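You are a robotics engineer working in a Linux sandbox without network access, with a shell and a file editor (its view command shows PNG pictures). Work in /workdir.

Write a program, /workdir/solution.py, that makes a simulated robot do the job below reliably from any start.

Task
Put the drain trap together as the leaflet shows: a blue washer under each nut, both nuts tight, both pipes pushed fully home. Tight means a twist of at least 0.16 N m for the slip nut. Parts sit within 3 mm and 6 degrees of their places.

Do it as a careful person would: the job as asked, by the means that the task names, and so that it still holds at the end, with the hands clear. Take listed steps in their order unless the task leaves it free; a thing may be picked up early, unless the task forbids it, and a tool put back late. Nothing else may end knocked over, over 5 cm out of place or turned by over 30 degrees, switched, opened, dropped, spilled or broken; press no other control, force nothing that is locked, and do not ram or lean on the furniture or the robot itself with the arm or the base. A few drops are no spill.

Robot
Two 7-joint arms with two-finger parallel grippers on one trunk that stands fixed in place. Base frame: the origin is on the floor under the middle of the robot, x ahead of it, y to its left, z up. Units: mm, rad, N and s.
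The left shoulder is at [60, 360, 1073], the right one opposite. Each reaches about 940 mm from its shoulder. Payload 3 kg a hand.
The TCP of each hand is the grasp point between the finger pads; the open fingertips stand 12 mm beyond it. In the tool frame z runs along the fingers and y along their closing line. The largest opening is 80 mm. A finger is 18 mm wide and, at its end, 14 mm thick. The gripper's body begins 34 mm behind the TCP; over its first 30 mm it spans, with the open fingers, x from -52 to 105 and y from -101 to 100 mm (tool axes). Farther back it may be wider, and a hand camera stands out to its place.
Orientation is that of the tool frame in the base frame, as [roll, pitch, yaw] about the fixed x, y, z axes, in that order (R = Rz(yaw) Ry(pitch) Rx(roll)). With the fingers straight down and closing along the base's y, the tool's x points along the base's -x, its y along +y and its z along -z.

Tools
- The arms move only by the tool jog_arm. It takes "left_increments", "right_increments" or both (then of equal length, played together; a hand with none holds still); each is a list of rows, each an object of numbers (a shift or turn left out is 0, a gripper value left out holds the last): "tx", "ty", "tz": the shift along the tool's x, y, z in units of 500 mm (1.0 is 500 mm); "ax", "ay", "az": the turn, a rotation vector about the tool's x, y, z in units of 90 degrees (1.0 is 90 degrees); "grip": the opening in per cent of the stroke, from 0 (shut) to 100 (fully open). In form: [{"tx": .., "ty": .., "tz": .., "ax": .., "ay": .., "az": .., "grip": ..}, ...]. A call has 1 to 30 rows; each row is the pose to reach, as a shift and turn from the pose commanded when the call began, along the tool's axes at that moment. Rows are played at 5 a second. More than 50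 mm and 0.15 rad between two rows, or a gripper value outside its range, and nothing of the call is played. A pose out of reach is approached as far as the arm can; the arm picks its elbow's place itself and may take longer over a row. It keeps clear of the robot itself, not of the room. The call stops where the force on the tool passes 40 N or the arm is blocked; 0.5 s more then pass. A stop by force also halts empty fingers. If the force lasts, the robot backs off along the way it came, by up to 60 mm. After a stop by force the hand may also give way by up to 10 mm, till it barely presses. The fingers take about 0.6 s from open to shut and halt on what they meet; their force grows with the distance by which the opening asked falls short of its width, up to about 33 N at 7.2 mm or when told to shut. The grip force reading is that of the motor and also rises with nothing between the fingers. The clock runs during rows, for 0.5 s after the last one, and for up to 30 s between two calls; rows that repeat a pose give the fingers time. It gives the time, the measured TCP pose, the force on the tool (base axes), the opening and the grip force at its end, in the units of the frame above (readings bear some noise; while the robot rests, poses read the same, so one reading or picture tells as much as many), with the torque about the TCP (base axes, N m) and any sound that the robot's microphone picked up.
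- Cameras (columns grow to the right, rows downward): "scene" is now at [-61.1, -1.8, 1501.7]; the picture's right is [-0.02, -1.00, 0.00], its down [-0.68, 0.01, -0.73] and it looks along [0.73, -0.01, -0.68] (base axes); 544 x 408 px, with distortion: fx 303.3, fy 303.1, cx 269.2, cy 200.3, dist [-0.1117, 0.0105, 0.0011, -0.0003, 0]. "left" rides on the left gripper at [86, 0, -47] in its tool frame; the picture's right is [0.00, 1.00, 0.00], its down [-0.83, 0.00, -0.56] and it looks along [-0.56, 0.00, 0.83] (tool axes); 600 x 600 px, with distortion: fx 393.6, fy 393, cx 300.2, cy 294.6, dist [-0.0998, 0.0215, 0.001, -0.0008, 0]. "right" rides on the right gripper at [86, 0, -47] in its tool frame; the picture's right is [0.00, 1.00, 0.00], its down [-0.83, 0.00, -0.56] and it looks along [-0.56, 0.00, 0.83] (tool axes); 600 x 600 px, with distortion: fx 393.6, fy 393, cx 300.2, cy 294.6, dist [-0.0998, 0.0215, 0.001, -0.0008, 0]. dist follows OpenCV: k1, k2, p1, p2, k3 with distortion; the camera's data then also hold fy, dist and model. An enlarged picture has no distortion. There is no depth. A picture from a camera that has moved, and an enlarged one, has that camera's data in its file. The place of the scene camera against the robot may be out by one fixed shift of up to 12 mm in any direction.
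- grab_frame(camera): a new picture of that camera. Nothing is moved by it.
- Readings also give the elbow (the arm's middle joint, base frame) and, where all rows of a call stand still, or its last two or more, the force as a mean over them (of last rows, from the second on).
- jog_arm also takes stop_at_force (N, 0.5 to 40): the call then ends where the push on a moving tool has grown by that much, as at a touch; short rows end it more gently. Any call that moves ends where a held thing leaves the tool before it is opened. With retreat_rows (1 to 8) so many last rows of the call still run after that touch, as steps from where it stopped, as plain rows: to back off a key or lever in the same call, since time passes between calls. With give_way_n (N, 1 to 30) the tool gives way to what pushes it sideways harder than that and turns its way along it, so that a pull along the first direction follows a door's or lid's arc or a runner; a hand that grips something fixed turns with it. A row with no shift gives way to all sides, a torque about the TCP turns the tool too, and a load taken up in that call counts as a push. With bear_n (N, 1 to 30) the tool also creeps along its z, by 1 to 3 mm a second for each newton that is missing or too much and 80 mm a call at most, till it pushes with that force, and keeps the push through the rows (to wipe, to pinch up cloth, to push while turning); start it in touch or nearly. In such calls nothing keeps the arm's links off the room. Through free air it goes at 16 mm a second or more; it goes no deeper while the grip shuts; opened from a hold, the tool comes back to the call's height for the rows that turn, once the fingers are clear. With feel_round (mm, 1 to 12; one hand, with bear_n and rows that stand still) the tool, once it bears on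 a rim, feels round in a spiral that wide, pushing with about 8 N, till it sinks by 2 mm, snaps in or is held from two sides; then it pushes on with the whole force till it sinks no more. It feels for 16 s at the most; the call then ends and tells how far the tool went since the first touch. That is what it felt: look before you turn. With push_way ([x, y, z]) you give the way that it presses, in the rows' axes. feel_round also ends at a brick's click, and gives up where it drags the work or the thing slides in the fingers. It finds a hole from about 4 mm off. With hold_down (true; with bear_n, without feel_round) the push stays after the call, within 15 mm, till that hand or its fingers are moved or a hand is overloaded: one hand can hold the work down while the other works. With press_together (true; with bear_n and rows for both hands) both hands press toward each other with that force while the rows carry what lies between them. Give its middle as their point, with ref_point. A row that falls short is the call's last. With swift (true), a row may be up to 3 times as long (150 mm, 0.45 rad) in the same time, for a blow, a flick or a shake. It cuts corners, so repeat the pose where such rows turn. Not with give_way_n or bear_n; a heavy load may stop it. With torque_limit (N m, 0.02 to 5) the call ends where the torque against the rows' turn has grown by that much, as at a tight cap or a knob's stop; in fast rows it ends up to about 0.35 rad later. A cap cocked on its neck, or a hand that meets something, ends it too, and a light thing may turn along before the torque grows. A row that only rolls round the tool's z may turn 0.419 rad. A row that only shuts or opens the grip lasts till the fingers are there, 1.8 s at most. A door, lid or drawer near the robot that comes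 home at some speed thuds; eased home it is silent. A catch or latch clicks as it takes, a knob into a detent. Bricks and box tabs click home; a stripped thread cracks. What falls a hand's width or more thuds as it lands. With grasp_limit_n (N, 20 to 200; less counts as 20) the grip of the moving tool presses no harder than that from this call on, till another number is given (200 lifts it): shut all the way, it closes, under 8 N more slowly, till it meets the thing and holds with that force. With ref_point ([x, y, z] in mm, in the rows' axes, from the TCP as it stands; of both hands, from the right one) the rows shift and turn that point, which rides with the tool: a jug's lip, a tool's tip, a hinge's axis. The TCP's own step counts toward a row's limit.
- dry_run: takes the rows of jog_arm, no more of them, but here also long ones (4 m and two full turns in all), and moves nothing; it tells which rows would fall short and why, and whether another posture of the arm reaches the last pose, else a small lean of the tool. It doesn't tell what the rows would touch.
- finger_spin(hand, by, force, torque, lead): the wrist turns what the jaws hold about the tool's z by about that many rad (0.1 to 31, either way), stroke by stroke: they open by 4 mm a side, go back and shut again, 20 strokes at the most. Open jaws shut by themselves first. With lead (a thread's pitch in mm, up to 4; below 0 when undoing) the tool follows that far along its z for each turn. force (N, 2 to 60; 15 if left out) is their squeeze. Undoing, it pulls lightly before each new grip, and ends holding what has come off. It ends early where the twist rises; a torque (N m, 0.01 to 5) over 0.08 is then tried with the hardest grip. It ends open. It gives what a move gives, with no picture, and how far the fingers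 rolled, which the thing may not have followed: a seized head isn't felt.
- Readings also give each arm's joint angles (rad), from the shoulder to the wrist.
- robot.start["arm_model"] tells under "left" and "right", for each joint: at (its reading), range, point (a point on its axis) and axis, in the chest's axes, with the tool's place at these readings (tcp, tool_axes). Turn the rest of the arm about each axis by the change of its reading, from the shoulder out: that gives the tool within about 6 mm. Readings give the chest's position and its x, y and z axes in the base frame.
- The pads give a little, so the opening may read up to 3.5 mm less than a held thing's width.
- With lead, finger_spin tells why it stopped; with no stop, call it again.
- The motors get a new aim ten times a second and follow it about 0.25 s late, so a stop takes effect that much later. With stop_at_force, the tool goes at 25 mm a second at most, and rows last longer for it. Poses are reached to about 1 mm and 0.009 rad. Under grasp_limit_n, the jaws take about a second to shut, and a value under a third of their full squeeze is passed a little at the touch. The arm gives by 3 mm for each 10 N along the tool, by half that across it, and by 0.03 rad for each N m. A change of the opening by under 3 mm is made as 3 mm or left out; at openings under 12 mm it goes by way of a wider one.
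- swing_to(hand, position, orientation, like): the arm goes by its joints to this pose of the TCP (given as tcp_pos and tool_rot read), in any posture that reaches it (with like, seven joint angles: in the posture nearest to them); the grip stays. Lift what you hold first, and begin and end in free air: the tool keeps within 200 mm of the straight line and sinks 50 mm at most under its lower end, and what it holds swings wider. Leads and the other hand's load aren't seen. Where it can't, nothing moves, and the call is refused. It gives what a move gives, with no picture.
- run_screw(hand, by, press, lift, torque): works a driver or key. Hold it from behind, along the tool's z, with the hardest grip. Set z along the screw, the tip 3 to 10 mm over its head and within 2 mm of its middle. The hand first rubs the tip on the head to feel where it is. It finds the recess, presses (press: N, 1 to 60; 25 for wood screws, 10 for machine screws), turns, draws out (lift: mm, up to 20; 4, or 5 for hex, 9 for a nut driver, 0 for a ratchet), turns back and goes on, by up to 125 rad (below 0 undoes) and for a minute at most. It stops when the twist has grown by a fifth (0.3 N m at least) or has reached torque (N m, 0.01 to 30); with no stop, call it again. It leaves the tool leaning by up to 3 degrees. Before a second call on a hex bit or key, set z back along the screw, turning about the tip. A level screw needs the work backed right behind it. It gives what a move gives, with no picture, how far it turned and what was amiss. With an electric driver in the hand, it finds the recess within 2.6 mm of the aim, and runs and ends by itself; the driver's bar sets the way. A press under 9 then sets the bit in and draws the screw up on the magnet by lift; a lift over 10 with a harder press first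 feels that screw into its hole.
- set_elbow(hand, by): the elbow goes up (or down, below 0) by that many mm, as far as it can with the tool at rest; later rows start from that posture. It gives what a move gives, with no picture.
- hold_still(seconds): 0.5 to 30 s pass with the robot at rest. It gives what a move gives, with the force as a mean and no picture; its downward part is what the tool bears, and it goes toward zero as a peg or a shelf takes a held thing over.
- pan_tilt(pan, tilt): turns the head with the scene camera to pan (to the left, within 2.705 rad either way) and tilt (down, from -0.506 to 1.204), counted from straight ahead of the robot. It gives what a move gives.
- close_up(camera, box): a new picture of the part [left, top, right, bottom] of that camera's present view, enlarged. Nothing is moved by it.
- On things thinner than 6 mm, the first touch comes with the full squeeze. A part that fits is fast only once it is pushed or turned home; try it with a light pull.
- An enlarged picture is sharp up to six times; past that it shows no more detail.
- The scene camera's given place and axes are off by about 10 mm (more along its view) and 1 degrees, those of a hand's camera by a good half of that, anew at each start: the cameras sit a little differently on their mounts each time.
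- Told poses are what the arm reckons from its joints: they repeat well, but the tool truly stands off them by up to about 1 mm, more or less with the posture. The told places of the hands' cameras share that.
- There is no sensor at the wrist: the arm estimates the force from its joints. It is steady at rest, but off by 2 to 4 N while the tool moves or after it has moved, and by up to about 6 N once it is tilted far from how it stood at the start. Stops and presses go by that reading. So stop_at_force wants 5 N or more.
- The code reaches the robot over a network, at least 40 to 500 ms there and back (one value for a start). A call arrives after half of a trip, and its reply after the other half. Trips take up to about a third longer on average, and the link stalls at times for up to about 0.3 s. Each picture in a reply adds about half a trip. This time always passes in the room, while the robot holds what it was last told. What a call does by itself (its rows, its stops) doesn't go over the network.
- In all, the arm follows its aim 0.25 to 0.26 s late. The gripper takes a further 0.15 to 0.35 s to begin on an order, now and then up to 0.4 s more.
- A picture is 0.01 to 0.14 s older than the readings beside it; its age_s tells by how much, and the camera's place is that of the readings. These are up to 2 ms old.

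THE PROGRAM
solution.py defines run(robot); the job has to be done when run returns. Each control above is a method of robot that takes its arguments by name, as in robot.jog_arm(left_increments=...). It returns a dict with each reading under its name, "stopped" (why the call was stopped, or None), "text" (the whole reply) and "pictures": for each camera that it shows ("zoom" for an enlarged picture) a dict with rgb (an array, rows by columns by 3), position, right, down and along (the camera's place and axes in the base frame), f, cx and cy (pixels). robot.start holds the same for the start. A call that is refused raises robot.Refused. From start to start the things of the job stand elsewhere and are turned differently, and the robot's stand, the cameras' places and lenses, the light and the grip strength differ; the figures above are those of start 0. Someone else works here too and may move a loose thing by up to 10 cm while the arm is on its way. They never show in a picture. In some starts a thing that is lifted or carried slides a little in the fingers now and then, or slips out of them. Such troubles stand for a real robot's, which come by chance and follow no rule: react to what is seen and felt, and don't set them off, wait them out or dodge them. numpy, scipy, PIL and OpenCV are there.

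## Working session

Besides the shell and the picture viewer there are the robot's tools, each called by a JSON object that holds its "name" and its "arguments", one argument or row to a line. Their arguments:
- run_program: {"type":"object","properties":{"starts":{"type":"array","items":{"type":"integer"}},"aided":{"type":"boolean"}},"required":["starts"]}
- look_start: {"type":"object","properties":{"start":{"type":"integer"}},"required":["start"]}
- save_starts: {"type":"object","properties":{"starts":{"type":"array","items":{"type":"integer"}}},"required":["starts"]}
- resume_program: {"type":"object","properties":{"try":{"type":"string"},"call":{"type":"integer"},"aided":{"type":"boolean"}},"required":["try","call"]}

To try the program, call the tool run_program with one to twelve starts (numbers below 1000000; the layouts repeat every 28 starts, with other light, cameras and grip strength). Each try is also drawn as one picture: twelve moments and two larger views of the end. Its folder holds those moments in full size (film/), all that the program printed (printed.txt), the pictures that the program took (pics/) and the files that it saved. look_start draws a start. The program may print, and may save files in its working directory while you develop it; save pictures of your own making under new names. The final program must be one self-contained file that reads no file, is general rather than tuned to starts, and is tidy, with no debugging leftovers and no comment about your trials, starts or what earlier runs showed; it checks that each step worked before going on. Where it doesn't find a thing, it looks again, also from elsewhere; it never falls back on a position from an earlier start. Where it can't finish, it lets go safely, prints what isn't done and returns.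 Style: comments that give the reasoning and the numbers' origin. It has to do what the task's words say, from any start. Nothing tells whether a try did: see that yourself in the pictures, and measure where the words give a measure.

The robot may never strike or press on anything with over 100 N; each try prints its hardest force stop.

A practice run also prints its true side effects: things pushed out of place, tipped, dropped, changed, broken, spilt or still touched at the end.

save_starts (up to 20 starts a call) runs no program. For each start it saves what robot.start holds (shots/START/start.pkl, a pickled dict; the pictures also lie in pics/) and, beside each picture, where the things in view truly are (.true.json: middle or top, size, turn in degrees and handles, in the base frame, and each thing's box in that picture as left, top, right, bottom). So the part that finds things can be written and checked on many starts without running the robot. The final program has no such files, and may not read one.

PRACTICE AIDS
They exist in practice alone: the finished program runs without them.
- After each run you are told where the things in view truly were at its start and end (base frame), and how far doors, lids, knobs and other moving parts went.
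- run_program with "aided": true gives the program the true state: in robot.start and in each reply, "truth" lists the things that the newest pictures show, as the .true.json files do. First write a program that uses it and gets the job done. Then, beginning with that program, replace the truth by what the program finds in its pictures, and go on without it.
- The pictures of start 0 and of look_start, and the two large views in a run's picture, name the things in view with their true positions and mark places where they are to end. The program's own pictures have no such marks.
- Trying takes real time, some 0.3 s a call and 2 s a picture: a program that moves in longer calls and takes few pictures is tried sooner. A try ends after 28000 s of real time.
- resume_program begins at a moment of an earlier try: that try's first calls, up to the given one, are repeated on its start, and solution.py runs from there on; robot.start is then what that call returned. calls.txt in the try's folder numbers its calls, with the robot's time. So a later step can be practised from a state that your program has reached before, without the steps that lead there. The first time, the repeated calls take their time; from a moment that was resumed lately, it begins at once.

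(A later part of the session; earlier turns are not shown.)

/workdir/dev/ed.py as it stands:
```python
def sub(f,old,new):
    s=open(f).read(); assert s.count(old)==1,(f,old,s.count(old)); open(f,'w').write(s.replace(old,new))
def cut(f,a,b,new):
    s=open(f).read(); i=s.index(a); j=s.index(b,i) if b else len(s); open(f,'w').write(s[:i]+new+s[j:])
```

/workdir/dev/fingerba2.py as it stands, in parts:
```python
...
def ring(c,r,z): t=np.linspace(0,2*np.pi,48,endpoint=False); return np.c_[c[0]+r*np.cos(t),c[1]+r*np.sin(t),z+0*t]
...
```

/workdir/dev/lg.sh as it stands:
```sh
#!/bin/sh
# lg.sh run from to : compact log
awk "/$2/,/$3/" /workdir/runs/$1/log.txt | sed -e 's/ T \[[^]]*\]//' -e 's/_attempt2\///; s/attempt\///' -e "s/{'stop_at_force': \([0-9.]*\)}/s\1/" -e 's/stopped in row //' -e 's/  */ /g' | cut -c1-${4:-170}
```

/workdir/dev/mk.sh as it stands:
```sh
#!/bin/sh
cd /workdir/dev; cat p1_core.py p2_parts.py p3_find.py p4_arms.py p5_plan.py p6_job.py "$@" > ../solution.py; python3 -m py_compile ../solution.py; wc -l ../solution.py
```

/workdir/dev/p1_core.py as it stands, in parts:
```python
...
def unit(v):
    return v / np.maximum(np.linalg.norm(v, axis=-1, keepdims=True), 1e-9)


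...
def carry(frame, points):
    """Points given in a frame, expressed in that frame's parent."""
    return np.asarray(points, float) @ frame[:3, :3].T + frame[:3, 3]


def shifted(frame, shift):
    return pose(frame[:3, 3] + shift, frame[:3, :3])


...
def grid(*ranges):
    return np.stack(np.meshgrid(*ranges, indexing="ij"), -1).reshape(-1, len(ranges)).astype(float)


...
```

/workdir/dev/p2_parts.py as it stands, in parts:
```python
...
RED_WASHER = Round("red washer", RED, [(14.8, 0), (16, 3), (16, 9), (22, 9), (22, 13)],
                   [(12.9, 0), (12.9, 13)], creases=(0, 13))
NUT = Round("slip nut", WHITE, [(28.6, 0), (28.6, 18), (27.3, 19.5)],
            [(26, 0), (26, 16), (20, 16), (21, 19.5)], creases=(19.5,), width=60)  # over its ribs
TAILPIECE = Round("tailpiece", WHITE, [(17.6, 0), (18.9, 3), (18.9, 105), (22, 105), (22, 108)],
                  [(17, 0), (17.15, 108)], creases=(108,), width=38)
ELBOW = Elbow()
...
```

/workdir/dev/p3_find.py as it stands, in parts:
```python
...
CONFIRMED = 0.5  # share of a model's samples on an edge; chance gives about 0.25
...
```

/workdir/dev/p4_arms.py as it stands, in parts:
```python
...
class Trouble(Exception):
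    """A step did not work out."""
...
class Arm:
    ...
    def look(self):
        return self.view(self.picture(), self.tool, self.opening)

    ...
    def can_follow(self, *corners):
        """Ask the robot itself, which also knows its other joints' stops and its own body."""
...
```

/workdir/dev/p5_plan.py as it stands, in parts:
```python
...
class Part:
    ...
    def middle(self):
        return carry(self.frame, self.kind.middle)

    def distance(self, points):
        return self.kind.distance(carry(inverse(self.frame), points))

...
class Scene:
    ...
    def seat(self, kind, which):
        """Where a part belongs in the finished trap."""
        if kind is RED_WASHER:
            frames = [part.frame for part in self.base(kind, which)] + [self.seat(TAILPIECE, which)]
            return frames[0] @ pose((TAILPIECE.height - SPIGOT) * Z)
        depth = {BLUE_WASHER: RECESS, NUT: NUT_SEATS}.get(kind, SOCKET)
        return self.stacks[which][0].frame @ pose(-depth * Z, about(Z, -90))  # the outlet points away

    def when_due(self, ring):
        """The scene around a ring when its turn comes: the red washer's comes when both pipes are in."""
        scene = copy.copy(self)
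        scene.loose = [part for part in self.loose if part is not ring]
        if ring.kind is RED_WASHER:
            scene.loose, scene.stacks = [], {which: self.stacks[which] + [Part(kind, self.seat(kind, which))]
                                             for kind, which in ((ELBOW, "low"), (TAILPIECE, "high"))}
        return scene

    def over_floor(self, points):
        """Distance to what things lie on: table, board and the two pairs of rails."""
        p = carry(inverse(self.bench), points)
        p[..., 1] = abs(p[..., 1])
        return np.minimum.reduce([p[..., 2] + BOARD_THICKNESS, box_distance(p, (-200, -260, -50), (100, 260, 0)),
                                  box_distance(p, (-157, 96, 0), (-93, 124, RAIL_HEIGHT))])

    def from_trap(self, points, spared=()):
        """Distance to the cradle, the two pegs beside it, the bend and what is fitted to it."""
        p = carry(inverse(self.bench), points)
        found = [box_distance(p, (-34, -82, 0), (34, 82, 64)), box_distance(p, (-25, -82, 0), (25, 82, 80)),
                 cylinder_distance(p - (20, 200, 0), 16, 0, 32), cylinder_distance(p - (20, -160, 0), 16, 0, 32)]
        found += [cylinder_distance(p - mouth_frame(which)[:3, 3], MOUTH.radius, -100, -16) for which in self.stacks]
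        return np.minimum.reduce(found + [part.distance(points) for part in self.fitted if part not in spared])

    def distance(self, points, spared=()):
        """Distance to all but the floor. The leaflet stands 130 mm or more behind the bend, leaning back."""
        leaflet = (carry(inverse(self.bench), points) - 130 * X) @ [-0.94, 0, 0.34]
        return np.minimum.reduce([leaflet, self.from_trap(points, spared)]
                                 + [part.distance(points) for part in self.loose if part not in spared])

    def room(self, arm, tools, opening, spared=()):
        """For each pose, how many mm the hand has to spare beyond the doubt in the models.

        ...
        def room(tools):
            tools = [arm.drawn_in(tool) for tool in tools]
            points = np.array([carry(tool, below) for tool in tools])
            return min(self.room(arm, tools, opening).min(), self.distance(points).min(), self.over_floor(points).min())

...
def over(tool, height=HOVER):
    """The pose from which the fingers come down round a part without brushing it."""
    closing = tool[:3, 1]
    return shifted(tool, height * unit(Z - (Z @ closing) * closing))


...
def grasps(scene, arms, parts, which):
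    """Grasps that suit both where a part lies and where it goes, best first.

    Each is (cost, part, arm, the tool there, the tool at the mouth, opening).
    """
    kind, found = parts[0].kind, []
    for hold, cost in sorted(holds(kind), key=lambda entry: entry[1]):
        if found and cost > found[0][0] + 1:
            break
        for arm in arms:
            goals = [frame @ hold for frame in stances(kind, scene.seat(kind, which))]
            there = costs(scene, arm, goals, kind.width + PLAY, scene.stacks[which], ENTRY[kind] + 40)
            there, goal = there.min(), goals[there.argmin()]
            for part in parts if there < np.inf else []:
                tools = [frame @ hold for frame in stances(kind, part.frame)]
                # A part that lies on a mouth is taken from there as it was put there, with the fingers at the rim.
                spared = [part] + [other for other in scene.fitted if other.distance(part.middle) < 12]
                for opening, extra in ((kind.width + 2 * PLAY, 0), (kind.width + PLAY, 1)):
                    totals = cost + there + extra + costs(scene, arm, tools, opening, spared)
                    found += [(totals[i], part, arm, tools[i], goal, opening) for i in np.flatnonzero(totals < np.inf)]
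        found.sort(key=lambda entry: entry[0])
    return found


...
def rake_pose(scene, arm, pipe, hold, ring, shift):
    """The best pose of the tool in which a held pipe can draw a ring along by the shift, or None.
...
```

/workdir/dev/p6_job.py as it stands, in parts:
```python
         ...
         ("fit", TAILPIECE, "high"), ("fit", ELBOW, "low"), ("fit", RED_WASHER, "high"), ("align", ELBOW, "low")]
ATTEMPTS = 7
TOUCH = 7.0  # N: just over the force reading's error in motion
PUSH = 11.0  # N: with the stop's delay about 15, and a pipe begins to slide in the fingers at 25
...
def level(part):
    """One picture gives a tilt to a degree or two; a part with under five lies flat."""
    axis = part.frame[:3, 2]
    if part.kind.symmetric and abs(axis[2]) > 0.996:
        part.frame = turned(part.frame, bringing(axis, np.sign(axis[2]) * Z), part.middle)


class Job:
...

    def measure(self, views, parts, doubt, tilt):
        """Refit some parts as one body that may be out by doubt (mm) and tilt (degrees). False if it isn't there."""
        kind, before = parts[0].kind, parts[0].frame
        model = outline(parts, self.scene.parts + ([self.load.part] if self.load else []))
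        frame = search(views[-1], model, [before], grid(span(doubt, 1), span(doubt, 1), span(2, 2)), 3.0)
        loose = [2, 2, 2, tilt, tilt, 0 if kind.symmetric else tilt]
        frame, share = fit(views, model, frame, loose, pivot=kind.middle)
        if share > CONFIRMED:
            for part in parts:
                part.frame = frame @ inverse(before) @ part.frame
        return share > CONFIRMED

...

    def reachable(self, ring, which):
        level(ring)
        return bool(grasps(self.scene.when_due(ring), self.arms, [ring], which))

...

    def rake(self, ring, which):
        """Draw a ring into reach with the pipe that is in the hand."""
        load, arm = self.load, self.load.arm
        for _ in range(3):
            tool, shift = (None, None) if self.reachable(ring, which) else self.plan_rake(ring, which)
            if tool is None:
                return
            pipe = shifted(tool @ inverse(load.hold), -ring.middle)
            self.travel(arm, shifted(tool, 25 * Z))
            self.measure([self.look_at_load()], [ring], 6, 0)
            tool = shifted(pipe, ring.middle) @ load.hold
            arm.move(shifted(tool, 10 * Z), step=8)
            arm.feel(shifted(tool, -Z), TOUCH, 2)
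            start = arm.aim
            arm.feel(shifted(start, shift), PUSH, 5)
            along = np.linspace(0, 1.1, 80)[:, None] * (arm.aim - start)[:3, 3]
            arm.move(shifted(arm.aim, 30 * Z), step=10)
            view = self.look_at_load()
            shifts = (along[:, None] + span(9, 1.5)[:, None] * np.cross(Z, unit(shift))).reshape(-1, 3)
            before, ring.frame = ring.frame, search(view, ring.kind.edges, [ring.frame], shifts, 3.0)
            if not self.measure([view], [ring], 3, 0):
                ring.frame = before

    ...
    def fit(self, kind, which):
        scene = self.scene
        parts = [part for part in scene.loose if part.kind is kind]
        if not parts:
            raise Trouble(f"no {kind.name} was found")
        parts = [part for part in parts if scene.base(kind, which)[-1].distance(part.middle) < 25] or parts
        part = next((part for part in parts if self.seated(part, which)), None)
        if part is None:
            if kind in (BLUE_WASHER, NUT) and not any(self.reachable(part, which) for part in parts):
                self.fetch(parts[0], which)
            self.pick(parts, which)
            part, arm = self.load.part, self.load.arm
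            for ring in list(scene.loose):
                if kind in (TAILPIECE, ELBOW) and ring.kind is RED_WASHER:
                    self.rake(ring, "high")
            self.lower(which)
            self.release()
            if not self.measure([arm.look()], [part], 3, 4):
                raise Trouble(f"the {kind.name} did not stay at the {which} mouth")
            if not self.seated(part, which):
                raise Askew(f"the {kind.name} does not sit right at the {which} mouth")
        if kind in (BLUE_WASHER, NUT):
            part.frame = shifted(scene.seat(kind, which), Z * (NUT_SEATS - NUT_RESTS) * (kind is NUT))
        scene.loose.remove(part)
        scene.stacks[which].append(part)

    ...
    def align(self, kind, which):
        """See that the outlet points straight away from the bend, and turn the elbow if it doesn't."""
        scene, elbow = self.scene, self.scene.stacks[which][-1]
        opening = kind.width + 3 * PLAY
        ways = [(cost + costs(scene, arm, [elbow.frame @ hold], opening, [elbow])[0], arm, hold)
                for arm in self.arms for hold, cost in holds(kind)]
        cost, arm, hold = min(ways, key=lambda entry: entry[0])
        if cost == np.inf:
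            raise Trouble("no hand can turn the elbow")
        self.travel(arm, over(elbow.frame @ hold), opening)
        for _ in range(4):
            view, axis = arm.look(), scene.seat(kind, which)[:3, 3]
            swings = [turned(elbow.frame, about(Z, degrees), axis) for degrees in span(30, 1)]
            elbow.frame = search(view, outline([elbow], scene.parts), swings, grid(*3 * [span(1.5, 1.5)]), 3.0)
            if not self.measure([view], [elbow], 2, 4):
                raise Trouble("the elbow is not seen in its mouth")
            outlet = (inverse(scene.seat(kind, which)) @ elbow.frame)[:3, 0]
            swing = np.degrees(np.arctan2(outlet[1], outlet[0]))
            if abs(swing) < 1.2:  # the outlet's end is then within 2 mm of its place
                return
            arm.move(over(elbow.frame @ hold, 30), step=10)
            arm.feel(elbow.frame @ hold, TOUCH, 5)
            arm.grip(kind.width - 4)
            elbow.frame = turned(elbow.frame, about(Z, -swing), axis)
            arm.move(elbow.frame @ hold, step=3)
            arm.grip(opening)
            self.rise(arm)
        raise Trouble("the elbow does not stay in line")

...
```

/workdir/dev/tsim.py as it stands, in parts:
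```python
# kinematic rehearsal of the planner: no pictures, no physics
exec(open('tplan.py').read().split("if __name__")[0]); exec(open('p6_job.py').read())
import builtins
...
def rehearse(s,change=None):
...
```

View /workdir/start0/pics/000_scene.png

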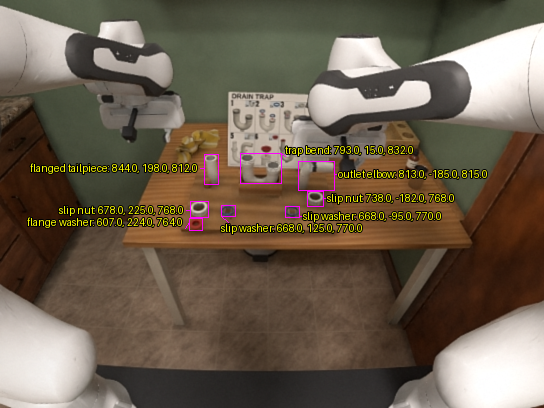

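```bash
cd /workdir/dev && grep -n "PRINT\|find_parts\|slip nut \[" ../runs/020_start10/log.txt | head -40; ./lg.sh 020_start6 "STEP.*elbow low" "STEP.*align" 200 | cut -c1-200 | head -90
```

```text
7:      TRUE slip nut [584.0, 130.0, 764.0] yaw -87.0 tilt 31 [739.0, 788.0]
8:      TRUE slip nut [678.0, -195.0, 768.0] yaw -90.0 tilt 0 [758.0, 777.0]
21:find_parts [2, 3, 4, 5, 6, 7] 57s
27:     slip nut [583.81 128.66 763.55] [-0.52  0.01  0.86]
28:     slip nut [ 678.03 -195.01  768.15] [ 0.   -0.03  1.  ]
61:      TRUE slip nut [583.0, 130.0, 764.0] yaw -87.0 tilt 31 [739.0, 788.0]
106:      TRUE slip nut [765.0, -178.0, 768.0] yaw -90.0 tilt 0 [758.0, 777.0]
108:PRINT the slip nut is no longer where it was seen
115:find_parts [23, 24, 25, 26] 10s
119:     slip nut [583.65 129.15 763.74] [-0.51 -0.    0.86]
120:     slip nut [ 765.62 -177.43  768.65] [-0.02 -0.01  1.  ]
128:      TRUE slip nut [583.0, 130.0, 764.0] yaw -88.0 tilt 29 [740.0, 788.0]
130:      TRUE slip nut [570.0, 144.0, 810.0] yaw -88.0 tilt 29 [786.0, 834.0]
134:      TRUE slip nut [795.0, -29.0, 929.0] yaw -94.0 tilt 0 [919.0, 939.0]
139:      TRUE slip nut [794.0, -29.0, 911.0] yaw -94.0 tilt 0 [901.0, 921.0]
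144:      TRUE slip nut [793.0, -30.0, 895.0] yaw -94.0 tilt 0 [885.0, 905.0]
148:      TRUE slip nut [793.0, -30.0, 893.0] yaw -94.0 tilt 0 [883.0, 903.0]
150:      TRUE slip nut [794.0, -30.0, 882.0] yaw -94.0 tilt 0 [872.0, 892.0]
153:      TRUE slip nut [793.0, -30.0, 882.0] yaw -96.0 tilt 0 [872.0, 891.0]
167:      TRUE slip nut [794.0, -30.0, 881.0] yaw -156.0 tilt 0 [871.0, 891.0]
173:      TRUE slip nut [793.0, -30.0, 881.0] yaw 144.0 tilt 0 [871.0, 891.0]
178:      TRUE slip nut [794.0, -30.0, 881.0] yaw 144.0 tilt 1 [871.0, 891.0]
181:      TRUE slip nut [794.0, -29.0, 881.0] yaw 84.0 tilt 1 [870.0, 891.0]
185:      TRUE slip nut [794.0, -29.0, 881.0] yaw 85.0 tilt 0 [871.0, 891.0]
194:      TRUE slip nut [794.0, -30.0, 880.0] yaw 25.0 tilt 1 [870.0, 890.0]
199:      TRUE slip nut [794.0, -30.0, 880.0] yaw -35.0 tilt 0 [870.0, 890.0]
202:      TRUE slip nut [793.0, -30.0, 880.0] yaw -35.0 tilt 0 [870.0, 890.0]
204:      TRUE slip nut [793.0, -30.0, 879.0] yaw -95.0 tilt 0 [869.0, 889.0]
207:      TRUE slip nut [793.0, -30.0, 879.0] yaw -154.0 tilt 1 [869.0, 889.0]
209:      TRUE slip nut [794.0, -30.0, 879.0] yaw -154.0 tilt 1 [869.0, 889.0]
211:      TRUE slip nut [794.0, -30.0, 879.0] yaw 146.0 tilt 0 [869.0, 889.0]
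213:      TRUE slip nut [794.0, -29.0, 879.0] yaw 147.0 tilt 0 [869.0, 889.0]
215:      TRUE slip nut [794.0, -30.0, 878.0] yaw 87.0 tilt 0 [868.0, 888.0]
217:      TRUE slip nut [793.0, -30.0, 878.0] yaw 87.0 tilt 0 [868.0, 888.0]
220:      TRUE slip nut [794.0, -30.0, 878.0] yaw 27.0 tilt 1 [868.0, 888.0]
223:      TRUE slip nut [793.0, -29.0, 878.0] yaw -33.0 tilt 0 [868.0, 887.0]
225:      TRUE slip nut [793.0, -30.0, 877.0] yaw -93.0 tilt 0 [867.0, 887.0]
228:      TRUE slip nut [793.0, -31.0, 877.0] yaw -92.0 tilt 0 [867.0, 887.0]
232:      TRUE slip nut [794.0, -30.0, 876.0] yaw 149.0 tilt 0 [866.0, 886.0]
236:      TRUE slip nut [793.0, -30.0, 876.0] yaw 89.0 tilt 0 [866.0, 886.0]
STEP 182 fit outlet elbow low real 770
 183 404.6 can_reach/make_room/park/move l [458.8, 429.5, 1112.2] y-0.1 t0.2 F [1.2, 0.5, 0.4] E [-11.0, 362.2, 1391.9] o 79.8 0.0 
 185 409.9 fit/pick/travel/move r [812.9, -308.5, 904.8] y89.6 t18.2 F [0.0, 0.1, -1.7] E [351.1, -384.0, 1220.0] o 54.0 0.0 
 TRUE small soap bottle [938.0, -715.0, 799.0] yaw -90.0 tilt 0 [740.0, 858.0]
 fit 71 view 49 outlet_elbow [ 812.6 -243.05 758.92] d [-0.2 0.23 0.8 ] axis [ 0.14 -3.64] yaw -90.1 share 0.96
 187 411.6 fit/pick/move r [812.9, -310.0, 875.5] y89.6 t18.7 F [1.1, -1.1, 1.0] E [356.9, -386.0, 1206.9] o 54.0 0.1 
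 fit 72 view 50 outlet_elbow [ 812.63 -243.21 759.27] d [ 0.03 -0.16 0.35] axis [ 0.13 -3.64] yaw -90.1 share 0.96
 189 413.6 fit/pick/feel r s7.0 [813.0, -310.4, 855.9] y90.1 t18.7 F [2.5, -2.4, 1.0] E [360.0, -387.1, 1198.0] o 54.0 0.1 
 190 414.8 fit/pick/grip r [813.0, -310.4, 856.0] y90.1 t18.7 F [2.6, -2.4, 1.1] E [360.0, -387.1, 1198.0] o 36.7 40.7 
 191 416.5 fit/pick/rise/move r [812.7, -310.2, 906.1] y90.1 t18.7 F [1.2, -0.8, -0.6] E [349.9, -387.0, 1220.0] o 36.7 41.4 
 TRUE outlet elbow [813.0, -285.0, 865.0] yaw -90.0 tilt 4 [803.0, 926.0]
 fit 73 view 51 outlet_elbow [ 812.4 -243.61 808.68] d [ 0.07 -0.61 -0.69] axis [ 0.12 -3.34] yaw -89.9 share 0.91
 fit 74 view 51 outlet_elbow [ 812.4 -243.61 808.68] d [ 0.07 -0.61 -0.69] axis [ 0.12 -3.34] yaw -89.9 share 0.91
 193 420.3 fit/lower/travel/move r [793.5, -191.6, 1025.1] y90.1 t15.5 F [0.8, -1.8, -1.6] E [324.0, -339.9, 1263.9] o 36.7 41.0 
 TRUE outlet elbow [794.0, -169.0, 983.0] yaw -90.0 tilt 0 [924.0, 1041.0]
 fit 75 view 52 outlet_elbow [ 793.27 -130.4 924.25] d [-0.03 0.17 0.15] axis [ 0.1 -0.24] yaw -89.9 share 0.93
 fit 76 view 52 outlet_elbow [ 793.27 -130.4 924.25] d [-0.03 0.17 0.15] axis [ 0.1 -0.24] yaw -89.9 share 0.93
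 fit 77 view 52 mouth+blue_washer+slip_nut [ 792.43 -129.93 876.59] d [-0.82 0.79 0.76] axis [0. 0.] yaw 0.0 share 0.69
 195 422.1 fit/lower/move r [791.7, -191.4, 1006.7] y90.1 t15.5 F [4.4, -0.6, -1.1] E [325.1, -340.2, 1263.0] o 36.7 40.7 
 TRUE outlet elbow [792.0, -169.0, 964.0] yaw -90.0 tilt 0 [906.0, 1022.0]
 TRUE outlet elbow [792.0, -168.0, 964.0] yaw -90.0 tilt 0 [906.0, 1022.0]
 fit 78 view 53 outlet_elbow [ 791.64 -130.34 905.68] d [ 0.04 -0.14 -0.18] axis [-0.04 -0.14] yaw -89.9 share 0.98
 fit 79 view 53 outlet_elbow [ 791.63 -130.34 905.65] d [ 0.03 -0.14 -0.2 ] axis [-0.05 -0.13] yaw -89.9 share 0.98
 fit 80 view 53 mouth+blue_washer+slip_nut [ 792.38 -130.53 876.97] d [-0.05 -0.6 0.38] axis [0. 0.] yaw 0.0 share 0.60
 197 424.0 fit/lower/move r [792.8, -191.1, 990.6] y90.1 t15.5 F [2.1, 0.3, -1.6] E [328.1, -340.1, 1258.2] o 36.7 41.1 
 TRUE outlet elbow [793.0, -168.0, 948.0] yaw -90.0 tilt 0 [890.0, 1006.0]
 fit 81 view 54 outlet_elbow [ 792.83 -130.06 889.42] d [ 0.09 -0.02 -0.15] axis [-0.21 -0.08] yaw -89.8 share 0.95
 fit 82 view 54 outlet_elbow [ 792.83 -130.06 889.42] d [ 0.09 -0.02 -0.15] axis [-0.21 -0.08] yaw -89.8 share 0.95
 199 425.6 fit/lower/move r [792.6, -191.2, 988.3] y90.1 t15.5 F [1.7, 0.2, -0.8] E [328.1, -340.1, 1258.2] o 36.7 40.4 
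 TRUE outlet elbow [793.0, -168.0, 946.0] yaw -90.0 tilt 0 [887.0, 1004.0]
 200 431.6 fit/lower/feel r s11.0 [793.4, -192.1, 945.3] y90.2 t16.0 F [1.7, -2.8, 0.3] E [336.1, -341.9, 1246.1] o 36.7 41.2 STOP 27 (right hand): the force on the tool changed by as much as was aske
 TRUE slip washer [793.0, -42.0, 908.0] yaw -89.0 tilt 1 [903.0, 912.0]
 TRUE slip washer [793.0, -131.0, 877.0] yaw -76.0 tilt 1 [872.0, 881.0]
 TRUE flanged tailpiece [794.0, -41.0, 931.0] yaw 69.0 tilt 1 [876.0, 985.0]
 TRUE outlet elbow [793.0, -169.0, 903.0] yaw -90.0 tilt 1 [844.0, 962.0]
 TRUE slip nut [793.0, -131.0, 875.0] yaw -105.0 tilt 1 [864.0, 885.0]
 TRUE slip nut [793.0, -41.0, 906.0] yaw 1.0 tilt 1 [895.0, 916.0]
 201 433.1 fit/release/grip r [792.1, -191.1, 945.3] y90.2 t15.5 F [2.0, -3.4, 0.7] E [336.0, -341.0, 1247.0] o 69.7 0.0 
 TRUE flanged tailpiece [794.0, -39.0, 930.0] yaw 69.0 tilt 0 [876.0, 984.0]
 TRUE outlet elbow [793.0, -170.0, 902.0] yaw -90.0 tilt 4 [840.0, 964.0]
 202 434.8 fit/release/rise/move r [792.3, -190.9, 995.1] y90.2 t15.5 F [0.5, -1.0, -2.6] E [327.1, -341.1, 1260.1] o 69.7 0.1 
 fit 83 view 55 outlet_elbow [ 792.62 -130.68 845.02] d [-0.44 -0.42 0.4 ] axis [-0.37 -2.17] yaw -90.0 share 0.85
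SEAT True outlet elbow low [ 0.15 0.24 -1.55] tilt 2.2
STEP 203 fit red washer high real 832
PRINT no grasp reaches the red washer
 204 437.0 let_go/grip r [792.3, -190.9, 994.9] y90.2 t15.5 F [0.5, -1.0, -2.5] E [327.2, -340.9, 1259.0] o 79.5 0.0 
 205 438.6 let_go/rise/move r [792.2, -190.1, 1045.3] y90.2 t15.5 F [1.6, -2.2, -2.2] E [321.9, -340.0, 1266.9] o 79.5 0.2 
 206 442.9 survey/travel/move r [623.3, -283.3, 1138.9] y14.6 t0.6 F [1.0, -1.1, -1.4] E [149.9, -347.8, 1387.0] o 79.5 0.1 
 208 447.1 survey/travel/move l [622.2, 115.2, 1139.4] y-14.9 t0.4 F [-1.4, 1.5, -0.2] E [185.0, 316.0, 1371.9] o 79.8 0.1 
 210 450.7 survey/travel/move r [762.4, -375.3, 1098.3] y69.8 t0.4 F [-0.2, -1.1, -1.9] E [282.1, -371.1, 1312.1] o 79.5 0.1 
 212 454.2 survey/travel/move l [763.0, 205.8, 1097.9] y-69.8 t0.3 F [-0.2, 0.3, -0.9] E [298.0, 328.9, 1294.0] o 79.8 0.0 
find_parts [56, 57, 58, 59] 0s
 red washer [ 883.83 -260.37 765.4 ] [0.01 0. 1. ]
 214 459.6 can_reach/make_room/park/move l [460.8, 429.9, 1111.6] y-0.0 t0.3 F [0.0, 0.0, 1.0] E [-5.1, 341.0, 1392.9] o 79.8 0.1 
 216 465.2 fit/pick/travel/move r [882.4, -264.1, 828.0] y25.9 t20.0 F [1.1, -1.2, -0.6] E [375.8, -332.0, 1150.0] o 59.6 0.0 
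 TRUE outlet elbow [787.0, -169.0, 903.0] yaw -97.0 tilt 3 [841.0, 964.0]
 fit 84 view 60 red_washer [ 885.03 -259.86 757.89] d [ 1.2 0.51 -1.01] axis [-0.31 -0.18] yaw -3.9 share 0.96
 218 467.1 fit/pick/move r [883.3, -260.5, 797.5] y25.9 t19.9 F [3.0, -2.8, -0.6] E [381.0, -329.9, 1127.9] o 59.6 0.1 
 TRUE flanged tailpiece [793.0, -40.0, 930.0] yaw 70.0 tilt 0 [876.0, 984.0]
 TRUE slip nut [794.0, -130.0, 875.0] yaw -104.0 tilt 0 [865.0, 885.0]
 fit 85 view 61 red_washer [ 885.03 -259.94 757.73] d [ 0.04 -0.06 -0.17] axis [-0.48 -0.26] yaw -3.9 share 0.85
 220 469.3 fit/pick/feel r s7.0 [883.3, -260.9, 776.9] y25.9 t19.9 F [1.3, -2.0, 0.5] E [382.9, -329.9, 1111.9] o 59.6 0.1 
 TRUE slip washer [793.0, -41.0, 908.0] yaw -88.0 tilt 1 [903.0, 912.0]
 TRUE slip washer [794.0, -131.0, 877.0] yaw -74.0 tilt 1 [872.0, 881.0]
 TRUE flanged tailpiece [793.0, -41.0, 931.0] yaw 70.0 tilt 1 [876.0, 985.0]
 TRUE outlet elbow [799.0, -171.0, 902.0] yaw -84.0 tilt 4 [839.0, 964.0]
 TRUE slip nut [794.0, -131.0, 875.0] yaw -104.0 tilt 1 [864.0, 885.0]
 221 470.6 fit/pick/grip r [883.3, -261.0, 777.0] y25.9 t19.9 F [1.3, -2.0, 0.6] E [382.9, -329.9, 1111.9] o 42.6 41.3 
 TRUE slip nut [793.0, -41.0, 905.0] yaw 2.0 tilt 1 [895.0, 916.0]
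 222 472.2 fit/pick/rise/move r [883.1, -260.8, 827.5] y25.8 t19.6 F [1.6, -1.7, -2.1] E [376.9, -331.0, 1147.1] o 42.6 41.5 
 TRUE outlet elbow [787.0, -170.0, 903.0] yaw -99.0 tilt 4 [841.0, 964.0]
 TRUE flange washer [885.0, -260.0, 815.0] yaw -25.0 tilt 0 [808.0, 821.0]
 fit 86 view 62 red_washer [ 884.89 -260.03 808. ] d [ 0.24 -0.26 -0.22] axis [ 0.3 -0.15] yaw -4.0 share 0.70
 fit 87 view 62 red_washer [ 885.35 -259.77 807.83] d [ 0.7 0. -0.39] axis [ 0.1 -0.3] yaw -3.9 share 0.70
 224 477.2 fit/lower/travel/move r [794.1, -36.4, 1040.0] y19.5 t19.5 F [-1.4, -1.0, -0.1] E [296.8, -246.1, 1267.0] o 42.3 41.4 
 TRUE flange washer [797.0, -36.0, 1027.0] yaw -28.0 tilt 1 [1021.0, 1034.0]
 fit 88 view 63 red_washer [ 796.71 -35.87 1020.3 ] d [ 0.69 0.28 -0.19] axis [-0.68 0.31] yaw -10.5 share 0.71
 fit 89 view 63 red_washer [ 797.01 -35.75 1020.2 ] d [ 0.99 0.4 -0.3 ] axis [-0.82 0.3 ] yaw -10.4 share 0.71
 fit 90 view 63 tailpiece [789.76 -41.03 875.35] d [-4.76 -2.07 0.67] axis [2.93 1.11] yaw -20.3 share 0.74
 226 479.3 fit/lower/move r [792.7, -40.2, 1023.5] y19.5 t15.7 F [0.8, -1.5, -0.8] E [304.8, -244.1, 1255.9] o 42.3 40.7 
 TRUE flange washer [795.0, -40.0, 1011.0] yaw -28.0 tilt 3 [1002.0, 1019.0]
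 fit 91 view 64 red_washer [ 794.2 -40.01 1003.62] d [-0.17 -0.06 0.08] axis [2.8 1.44] yaw -10.4 share 0.70
 fit 92 view 64 red_washer [ 794.45 -39.91 1003.51] d [ 0.08 0.04 -0.03] axis [2.69 1.39] yaw -10.3 share 0.70
 fit 93 view 64 tailpiece [792.21 -39.88 876.16] d [2.45 1.15 0.8 ] axis [ 0.04 -0.07] yaw -20.3 share 0.91
 228 481.2 fit/lower/move r [790.5, -40.6, 1007.8] y19.5 t18.5 F [0.0, 0.9, -0.6] E [300.1, -246.1, 1262.9] o 42.3 40.6 
 TRUE flange washer [793.0, -40.0, 995.0] yaw -28.0 tilt 1 [988.0, 1002.0]
 fit 94 view 65 red_washer [792.8 -40.14 988.05] d [-0.12 -0.05 0.03] axis [0.23 0.5 ] yaw -10.4 share 0.73
 fit 95 view 65 red_washer [792.84 -40.12 988.04] d [-0.08 -0.04 0.02] axis [0.22 0.48] yaw -10.4 share 0.73
 230 482.8 fit/lower/move r [789.9, -40.8, 1005.7] y19.5 t18.5 F [-0.4, 1.0, -0.5] E [300.1, -246.1, 1262.9] o 42.3 40.9 
 TRUE flange washer [792.0, -40.0, 993.0] yaw -28.0 tilt 1 [986.0, 1000.0]
```

```bash
cd /workdir/dev && cat > /tmp/e.py <<'EOF'
exec(open('ed.py').read())
cut('p6_job.py','    def reachable(self, ring, which):','    def rake(self, ring, which):','''    def when_due(self, ring):
        """The scene around a ring when its turn comes: the red washer's comes when both pipes are in."""
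        scene = copy.copy(self.scene)
        scene.loose = [part for part in scene.loose if part is not ring]
        if ring.kind is RED_WASHER:
            scene.loose, scene.stacks = [], {which: scene.stacks[which] + [Part(kind, scene.seat(kind, which))]
                                             for which, kind in PIPES.items()}
        elif self.load:  # a borrowed pipe goes back to its place
            scene.loose.append(Part(self.load.kind, self.load.origin))
        return scene

    def reachable(self, ring, which, spare, shift=0):
        """Whether a hand will get at a ring, so shifted, with some mm to spare."""
        level(ring)
        scene, there = self.when_due(ring), Part(ring.kind, shifted(ring.frame, shift))
        return any(scene.room(arm, [tool, over(tool)], opening, scene.under(there)).min() > spare
                   for _, _, arm, tool, _, opening in grasps(scene, self.arms, [there], which))

    def plan_rake(self, ring, which):
        """The shortest clear pull after which the ring can be grasped, and the tool's pose for it."""
        load, skin = self.load, carry(ring.frame, ring.kind.skin)
        shifts = grid([0, -25, -60], load.arm.side * np.arange(0, 250, 30), [0]) @ self.scene.bench[:3, :3].T
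        for shift in sorted(shifts, key=np.linalg.norm)[1:]:
            pull = shift + 15 * unit(shift)  # the ring trails the pipe
            if (self.scene.distance(skin + np.linspace(0.1, 1, 15)[:, None, None] * pull, [ring]).min() > 3
                    and self.reachable(ring, which, AMPLE, shift)):
                tool = rake_pose(self.scene, load.arm, load.kind, load.hold, ring, pull)
                if tool is not None and load.arm.can_follow(over(tool, 25), tool, shifted(tool, pull)):
                    return tool, pull
        return None, None

''')
sub('p6_job.py','(None, None) if self.reachable(ring, which) else','(None, None) if self.reachable(ring, which, AMPLE - 2) else')
sub('p6_job.py','not any(self.reachable(part, which) for part in parts)','not any(self.reachable(part, which, 0) for part in parts)')
cut('p5_plan.py','    def when_due(self, ring):','    def over_floor(','''    def under(self, part):
        """What a part lies on at a mouth. It is taken from there as it was put there, with the fingers at the rim."""
        return [other for other in self.fitted if other.distance(part.middle) < 12]

''')
cut('p5_plan.py','                # A part that lies on a mouth is taken','                for opening, extra in','                spared = [part] + scene.under(part)\n')
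sub('p6_job.py','ATTEMPTS = 7\n','PIPES = {"low": ELBOW, "high": TAILPIECE}\nATTEMPTS = 7\nAMPLE = 10.0  # mm of room round the hand; a fitted pipe may lean by half of that\n')
sub('p6_job.py','''        frame, share = fit(views, model, frame, loose, pivot=kind.middle)
        if share > CONFIRMED:''','''        frame, share = fit(views, model, frame, loose, pivot=kind.middle)
        if share > CONFIRMED:''')
EOF
python3 /tmp/e.py; grep -h "outlet_elbow" ../runs/0{19,20}_*/log.txt | wc -l; for r in ../runs/019_* ../runs/020_*; do echo -n "$(basename $r) "; grep -B1 "^SEAT.*elbow" $r/log.txt | grep fit | sed 's/.*d \[/d [/' | head -1; done;  for r in ../runs/019_* ../runs/020_*; do echo -n "$(basename $r) "; grep -B1 "^SEAT.*tailpiece" $r/log.txt | grep fit | sed 's/.*d \[/d [/' | head -1; done
```

```text
304
019_start10 019_start16 d [-1.64 -1.03  0.36] axis [ 0.63 -2.11] yaw -90.1 share 0.88
019_start17 d [-1.89 -0.35  0.14] axis [ 0.27 -1.84] yaw -90.3 share 0.84
019_start2 d [-1.42 -1.05  0.19] axis [ 0.16 -2.6 ] yaw -90.4 share 0.86
019_start21 d [-0.16 -1.1   0.16] axis [ 0.07 -2.63] yaw -90.0 share 0.87
019_start22 d [ 1.21 -0.46  0.64] axis [-0.16 -2.05] yaw -89.6 share 0.84
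019_start3 d [0.32 0.61 0.42] axis [-0.02 -2.16] yaw -90.1 share 0.87
019_start5 d [-0.22  0.48  1.  ] axis [-0.64 -2.41] yaw -90.0 share 0.83
019_start6 d [0.18 0.04 0.83] axis [-0.17 -2.39] yaw -89.8 share 0.89
019_start7 d [-1.22 -0.4   1.29] axis [ 0.29 -2.21] yaw -90.5 share 0.86
019_start8 d [-1.55 -0.88  0.32] axis [ 0.62 -2.  ] yaw -90.3 share 0.83
019_start9 020_start10 020_start11 d [ 0.13 -2.12 -0.81] axis [-0.26 -1.84] yaw -90.0 share 0.87
020_start12 d [ 0.19 -2.23 -0.47] axis [-0.17 -2.21] yaw -90.1 share 0.86
020_start13 d [ 0.13 -0.61  0.44] axis [ 0.12 -1.73] yaw -90.5 share 0.83
020_start14 d [0.7  0.52 1.11] axis [-0.69 -2.06] yaw -90.2 share 0.85
020_start15 d [-1.   -0.24  0.6 ] axis [ 0.27 -2.01] yaw -89.9 share 0.81
020_start18 d [-0.04  0.92  1.69] axis [-0.82 -1.86] yaw -88.8 share 0.81
020_start19 d [-1.58  0.33  0.51] axis [ 0.3  -2.28] yaw -90.2 share 0.86
020_start2 d [-7.38 -0.79  0.75] axis [ 3.78 -2.41] yaw -90.5 share 0.84
020_start20 d [-1.06 -0.6   0.48] axis [-0.16 -1.99] yaw -89.8 share 0.86
020_start6 d [-0.44 -0.42  0.4 ] axis [-0.37 -2.17] yaw -90.0 share 0.85
020_start9 d [-0.12 -1.03  0.31] axis [ 0.32 -1.67] yaw -89.7 share 0.86
019_start10 019_start16 d [-0.41 -0.16 -0.36] axis [-0.01  0.58] yaw 60.0 share 0.91
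019_start17 d [-0.33  0.29  0.21] axis [-0.15  0.12] yaw -20.2 share 0.90
019_start2 d [-0.01 -0.95  0.49] axis [-0.23  0.12] yaw -40.1 share 0.87
019_start21 d [-0.07  0.47 -0.26] axis [-0.17  0.7 ] yaw -20.1 share 0.86
019_start22 d [-0.13  0.05  0.08] axis [0.05 0.11] yaw -9.9 share 0.92
019_start3 d [-0.89 -0.78  0.21] axis [0.19 0.03] yaw -9.7 share 0.83
019_start5 d [-1.57 -0.09  0.23] axis [0.01 0.07] yaw -0.0 share 0.86
019_start6 d [-0.06 -1.16  0.33] axis [0.14 0.23] yaw -10.0 share 0.94
019_start7 d [-0.66  0.14  0.43] axis [ 0.06 -0.  ] yaw -9.9 share 0.88
019_start8 d [-0.87  0.73 -0.16] axis [0.12 0.58] yaw -10.0 share 0.80
019_start9 020_start10 020_start11 d [-0.45  0.17 -0.15] axis [-0.12  0.65] yaw 40.1 share 0.78
020_start12 d [-0.02  1.16 -0.53] axis [-0.11  0.76] yaw -19.8 share 0.92
020_start13 d [-0.04 -0.31  0.05] axis [0.05 0.12] yaw -10.4 share 0.90
020_start14 d [-1.   -1.09  0.22] axis [0.   0.05] yaw 10.1 share 0.92
020_start15 d [-1.39 -0.29  0.11] axis [-0.03  0.  ] yaw -20.0 share 0.82
020_start18 d [-0.08 -1.34  0.29] axis [0.2  0.15] yaw 0.5 share 0.79
020_start19 d [-0.21 -0.38 -0.1 ] axis [0.04 0.11] yaw -20.2 share 0.90
020_start2 d [ 0.03 -1.07  0.31] axis [-0.2   0.09] yaw -50.1 share 0.89
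020_start20 d [ 0.17 -0.24 -0.29] axis [0.01 0.11] yaw -20.0 share 0.91
020_start6 d [-0.62 -0.2   0.25] axis [0.14 0.35] yaw -20.2 share 0.94
020_start9 d [-0.05 -0.34  0.4 ] axis [0.06 0.02] yaw -9.8 share 0.87
```

```bash
cd /workdir/dev && cat > /tmp/e.py <<'EOF'
exec(open('ed.py').read())
sub('p6_job.py','''        loose = [2, 2, 2, tilt, tilt, 0 if kind.symmetric else tilt]
        frame, share = fit(views, model, frame, loose, pivot=kind.middle)
''','''        loose = 3 * [min(doubt, 2)] + [tilt, tilt, 0 if kind.symmetric else tilt]
        frame, share = fit(views, model, frame, loose, pivot=kind.middle if pivot is None else pivot)
''')
sub('p6_job.py','def measure(self, views, parts, doubt, tilt):','def measure(self, views, parts, doubt, tilt, pivot=None):')
sub('p6_job.py','''            if not self.measure([arm.look()], [part], 3, 4):
                raise Trouble(f"the {kind.name} did not stay''','''            if not self.measure([arm.look()], [part], 1 if kind in PIPES.values() else 3, 4, 0 * Z):
                raise Trouble(f"the {kind.name} did not stay''')
sub('p6_job.py','self.measure([view], [elbow], 2, 4):','self.measure([view], [elbow], 1, 4, 0 * Z):')
EOF
python3 /tmp/e.py; cat > t10.py <<'EOF'
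exec(open('tsim.py').read().split("if __name__=='__main__':\n    for")[0])
def ch(J):
    if J.todo[0]==('fit',NUT,'low'):
        p=min((p for p in J.scene.loose if p.kind is NUT),key=lambda p:p.middle[1]); p.frame=shifted(p.frame,np.r_[765.6,-177.4,768]-p.middle)
rehearse(10,ch)
EOF
(python3 t10.py; python3 tsim.py 6 1 2) & python3 tsim.py 21 27 4 23; wait
```

```text
21 bry20t5/5 bly-20t5/5 sry10t20/20 tly0t20/20 rake [ 0. 75.  0.] sly10t20/20 tly0t20/20 ory90t18/15 rly-10t10/10 39s
10 bry20t5/5 bly-20t5/5 sry51t34/5 ory90t18/15 rake [-40.   0.   0.] sry30t20/20 tly87t30/60 ory90t18/15 rly-50t10/10 40s
27 bly-30t10/10 bly-30t0/0 sly-10t10/10 sly-30t15/15 tly-10t20/20 ory91t21/18 rake [ -27. -195.    0.] rry40t30/30 35s
6 bry30t0/0 bry20t5/5 sry40t29/0 sry0t15/15 tly-10t20/20 ory90t18/15 rake [  0. -45.   0.] rry0t15/15 36s
4 bly-30t5/5 bly-10t0/0 sly-10t5/5 sly10t5/5 tly0t20/20 ory91t21/18 rly-30t0/0 22s
1 bly-30t10/10 bly-20t10/10 sly10t10/10 sly-30t20/20 tly-10t20/20 ory91t21/18 rake [ -27. -225.    0.] rry30t30/30 50s
23 bry20t5/5 bly-20t5/5 sry51t33/5 sry10t20/20 tly-10t20/20 ory90t18/15 rly0t15/15 32s
2 bly-20t10/10 bly-30t0/0 sly-10t10/10 sly0t20/20 tly30t10/10 ory91t21/18 rake [   0. -255.    0.] rry30t30/30 46s
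```

```bash
cd /workdir/dev && ./mk.sh dbg.py && cp -r /workdir/dev /workdir/dev_021
```

```text
1635 ../solution.py
```

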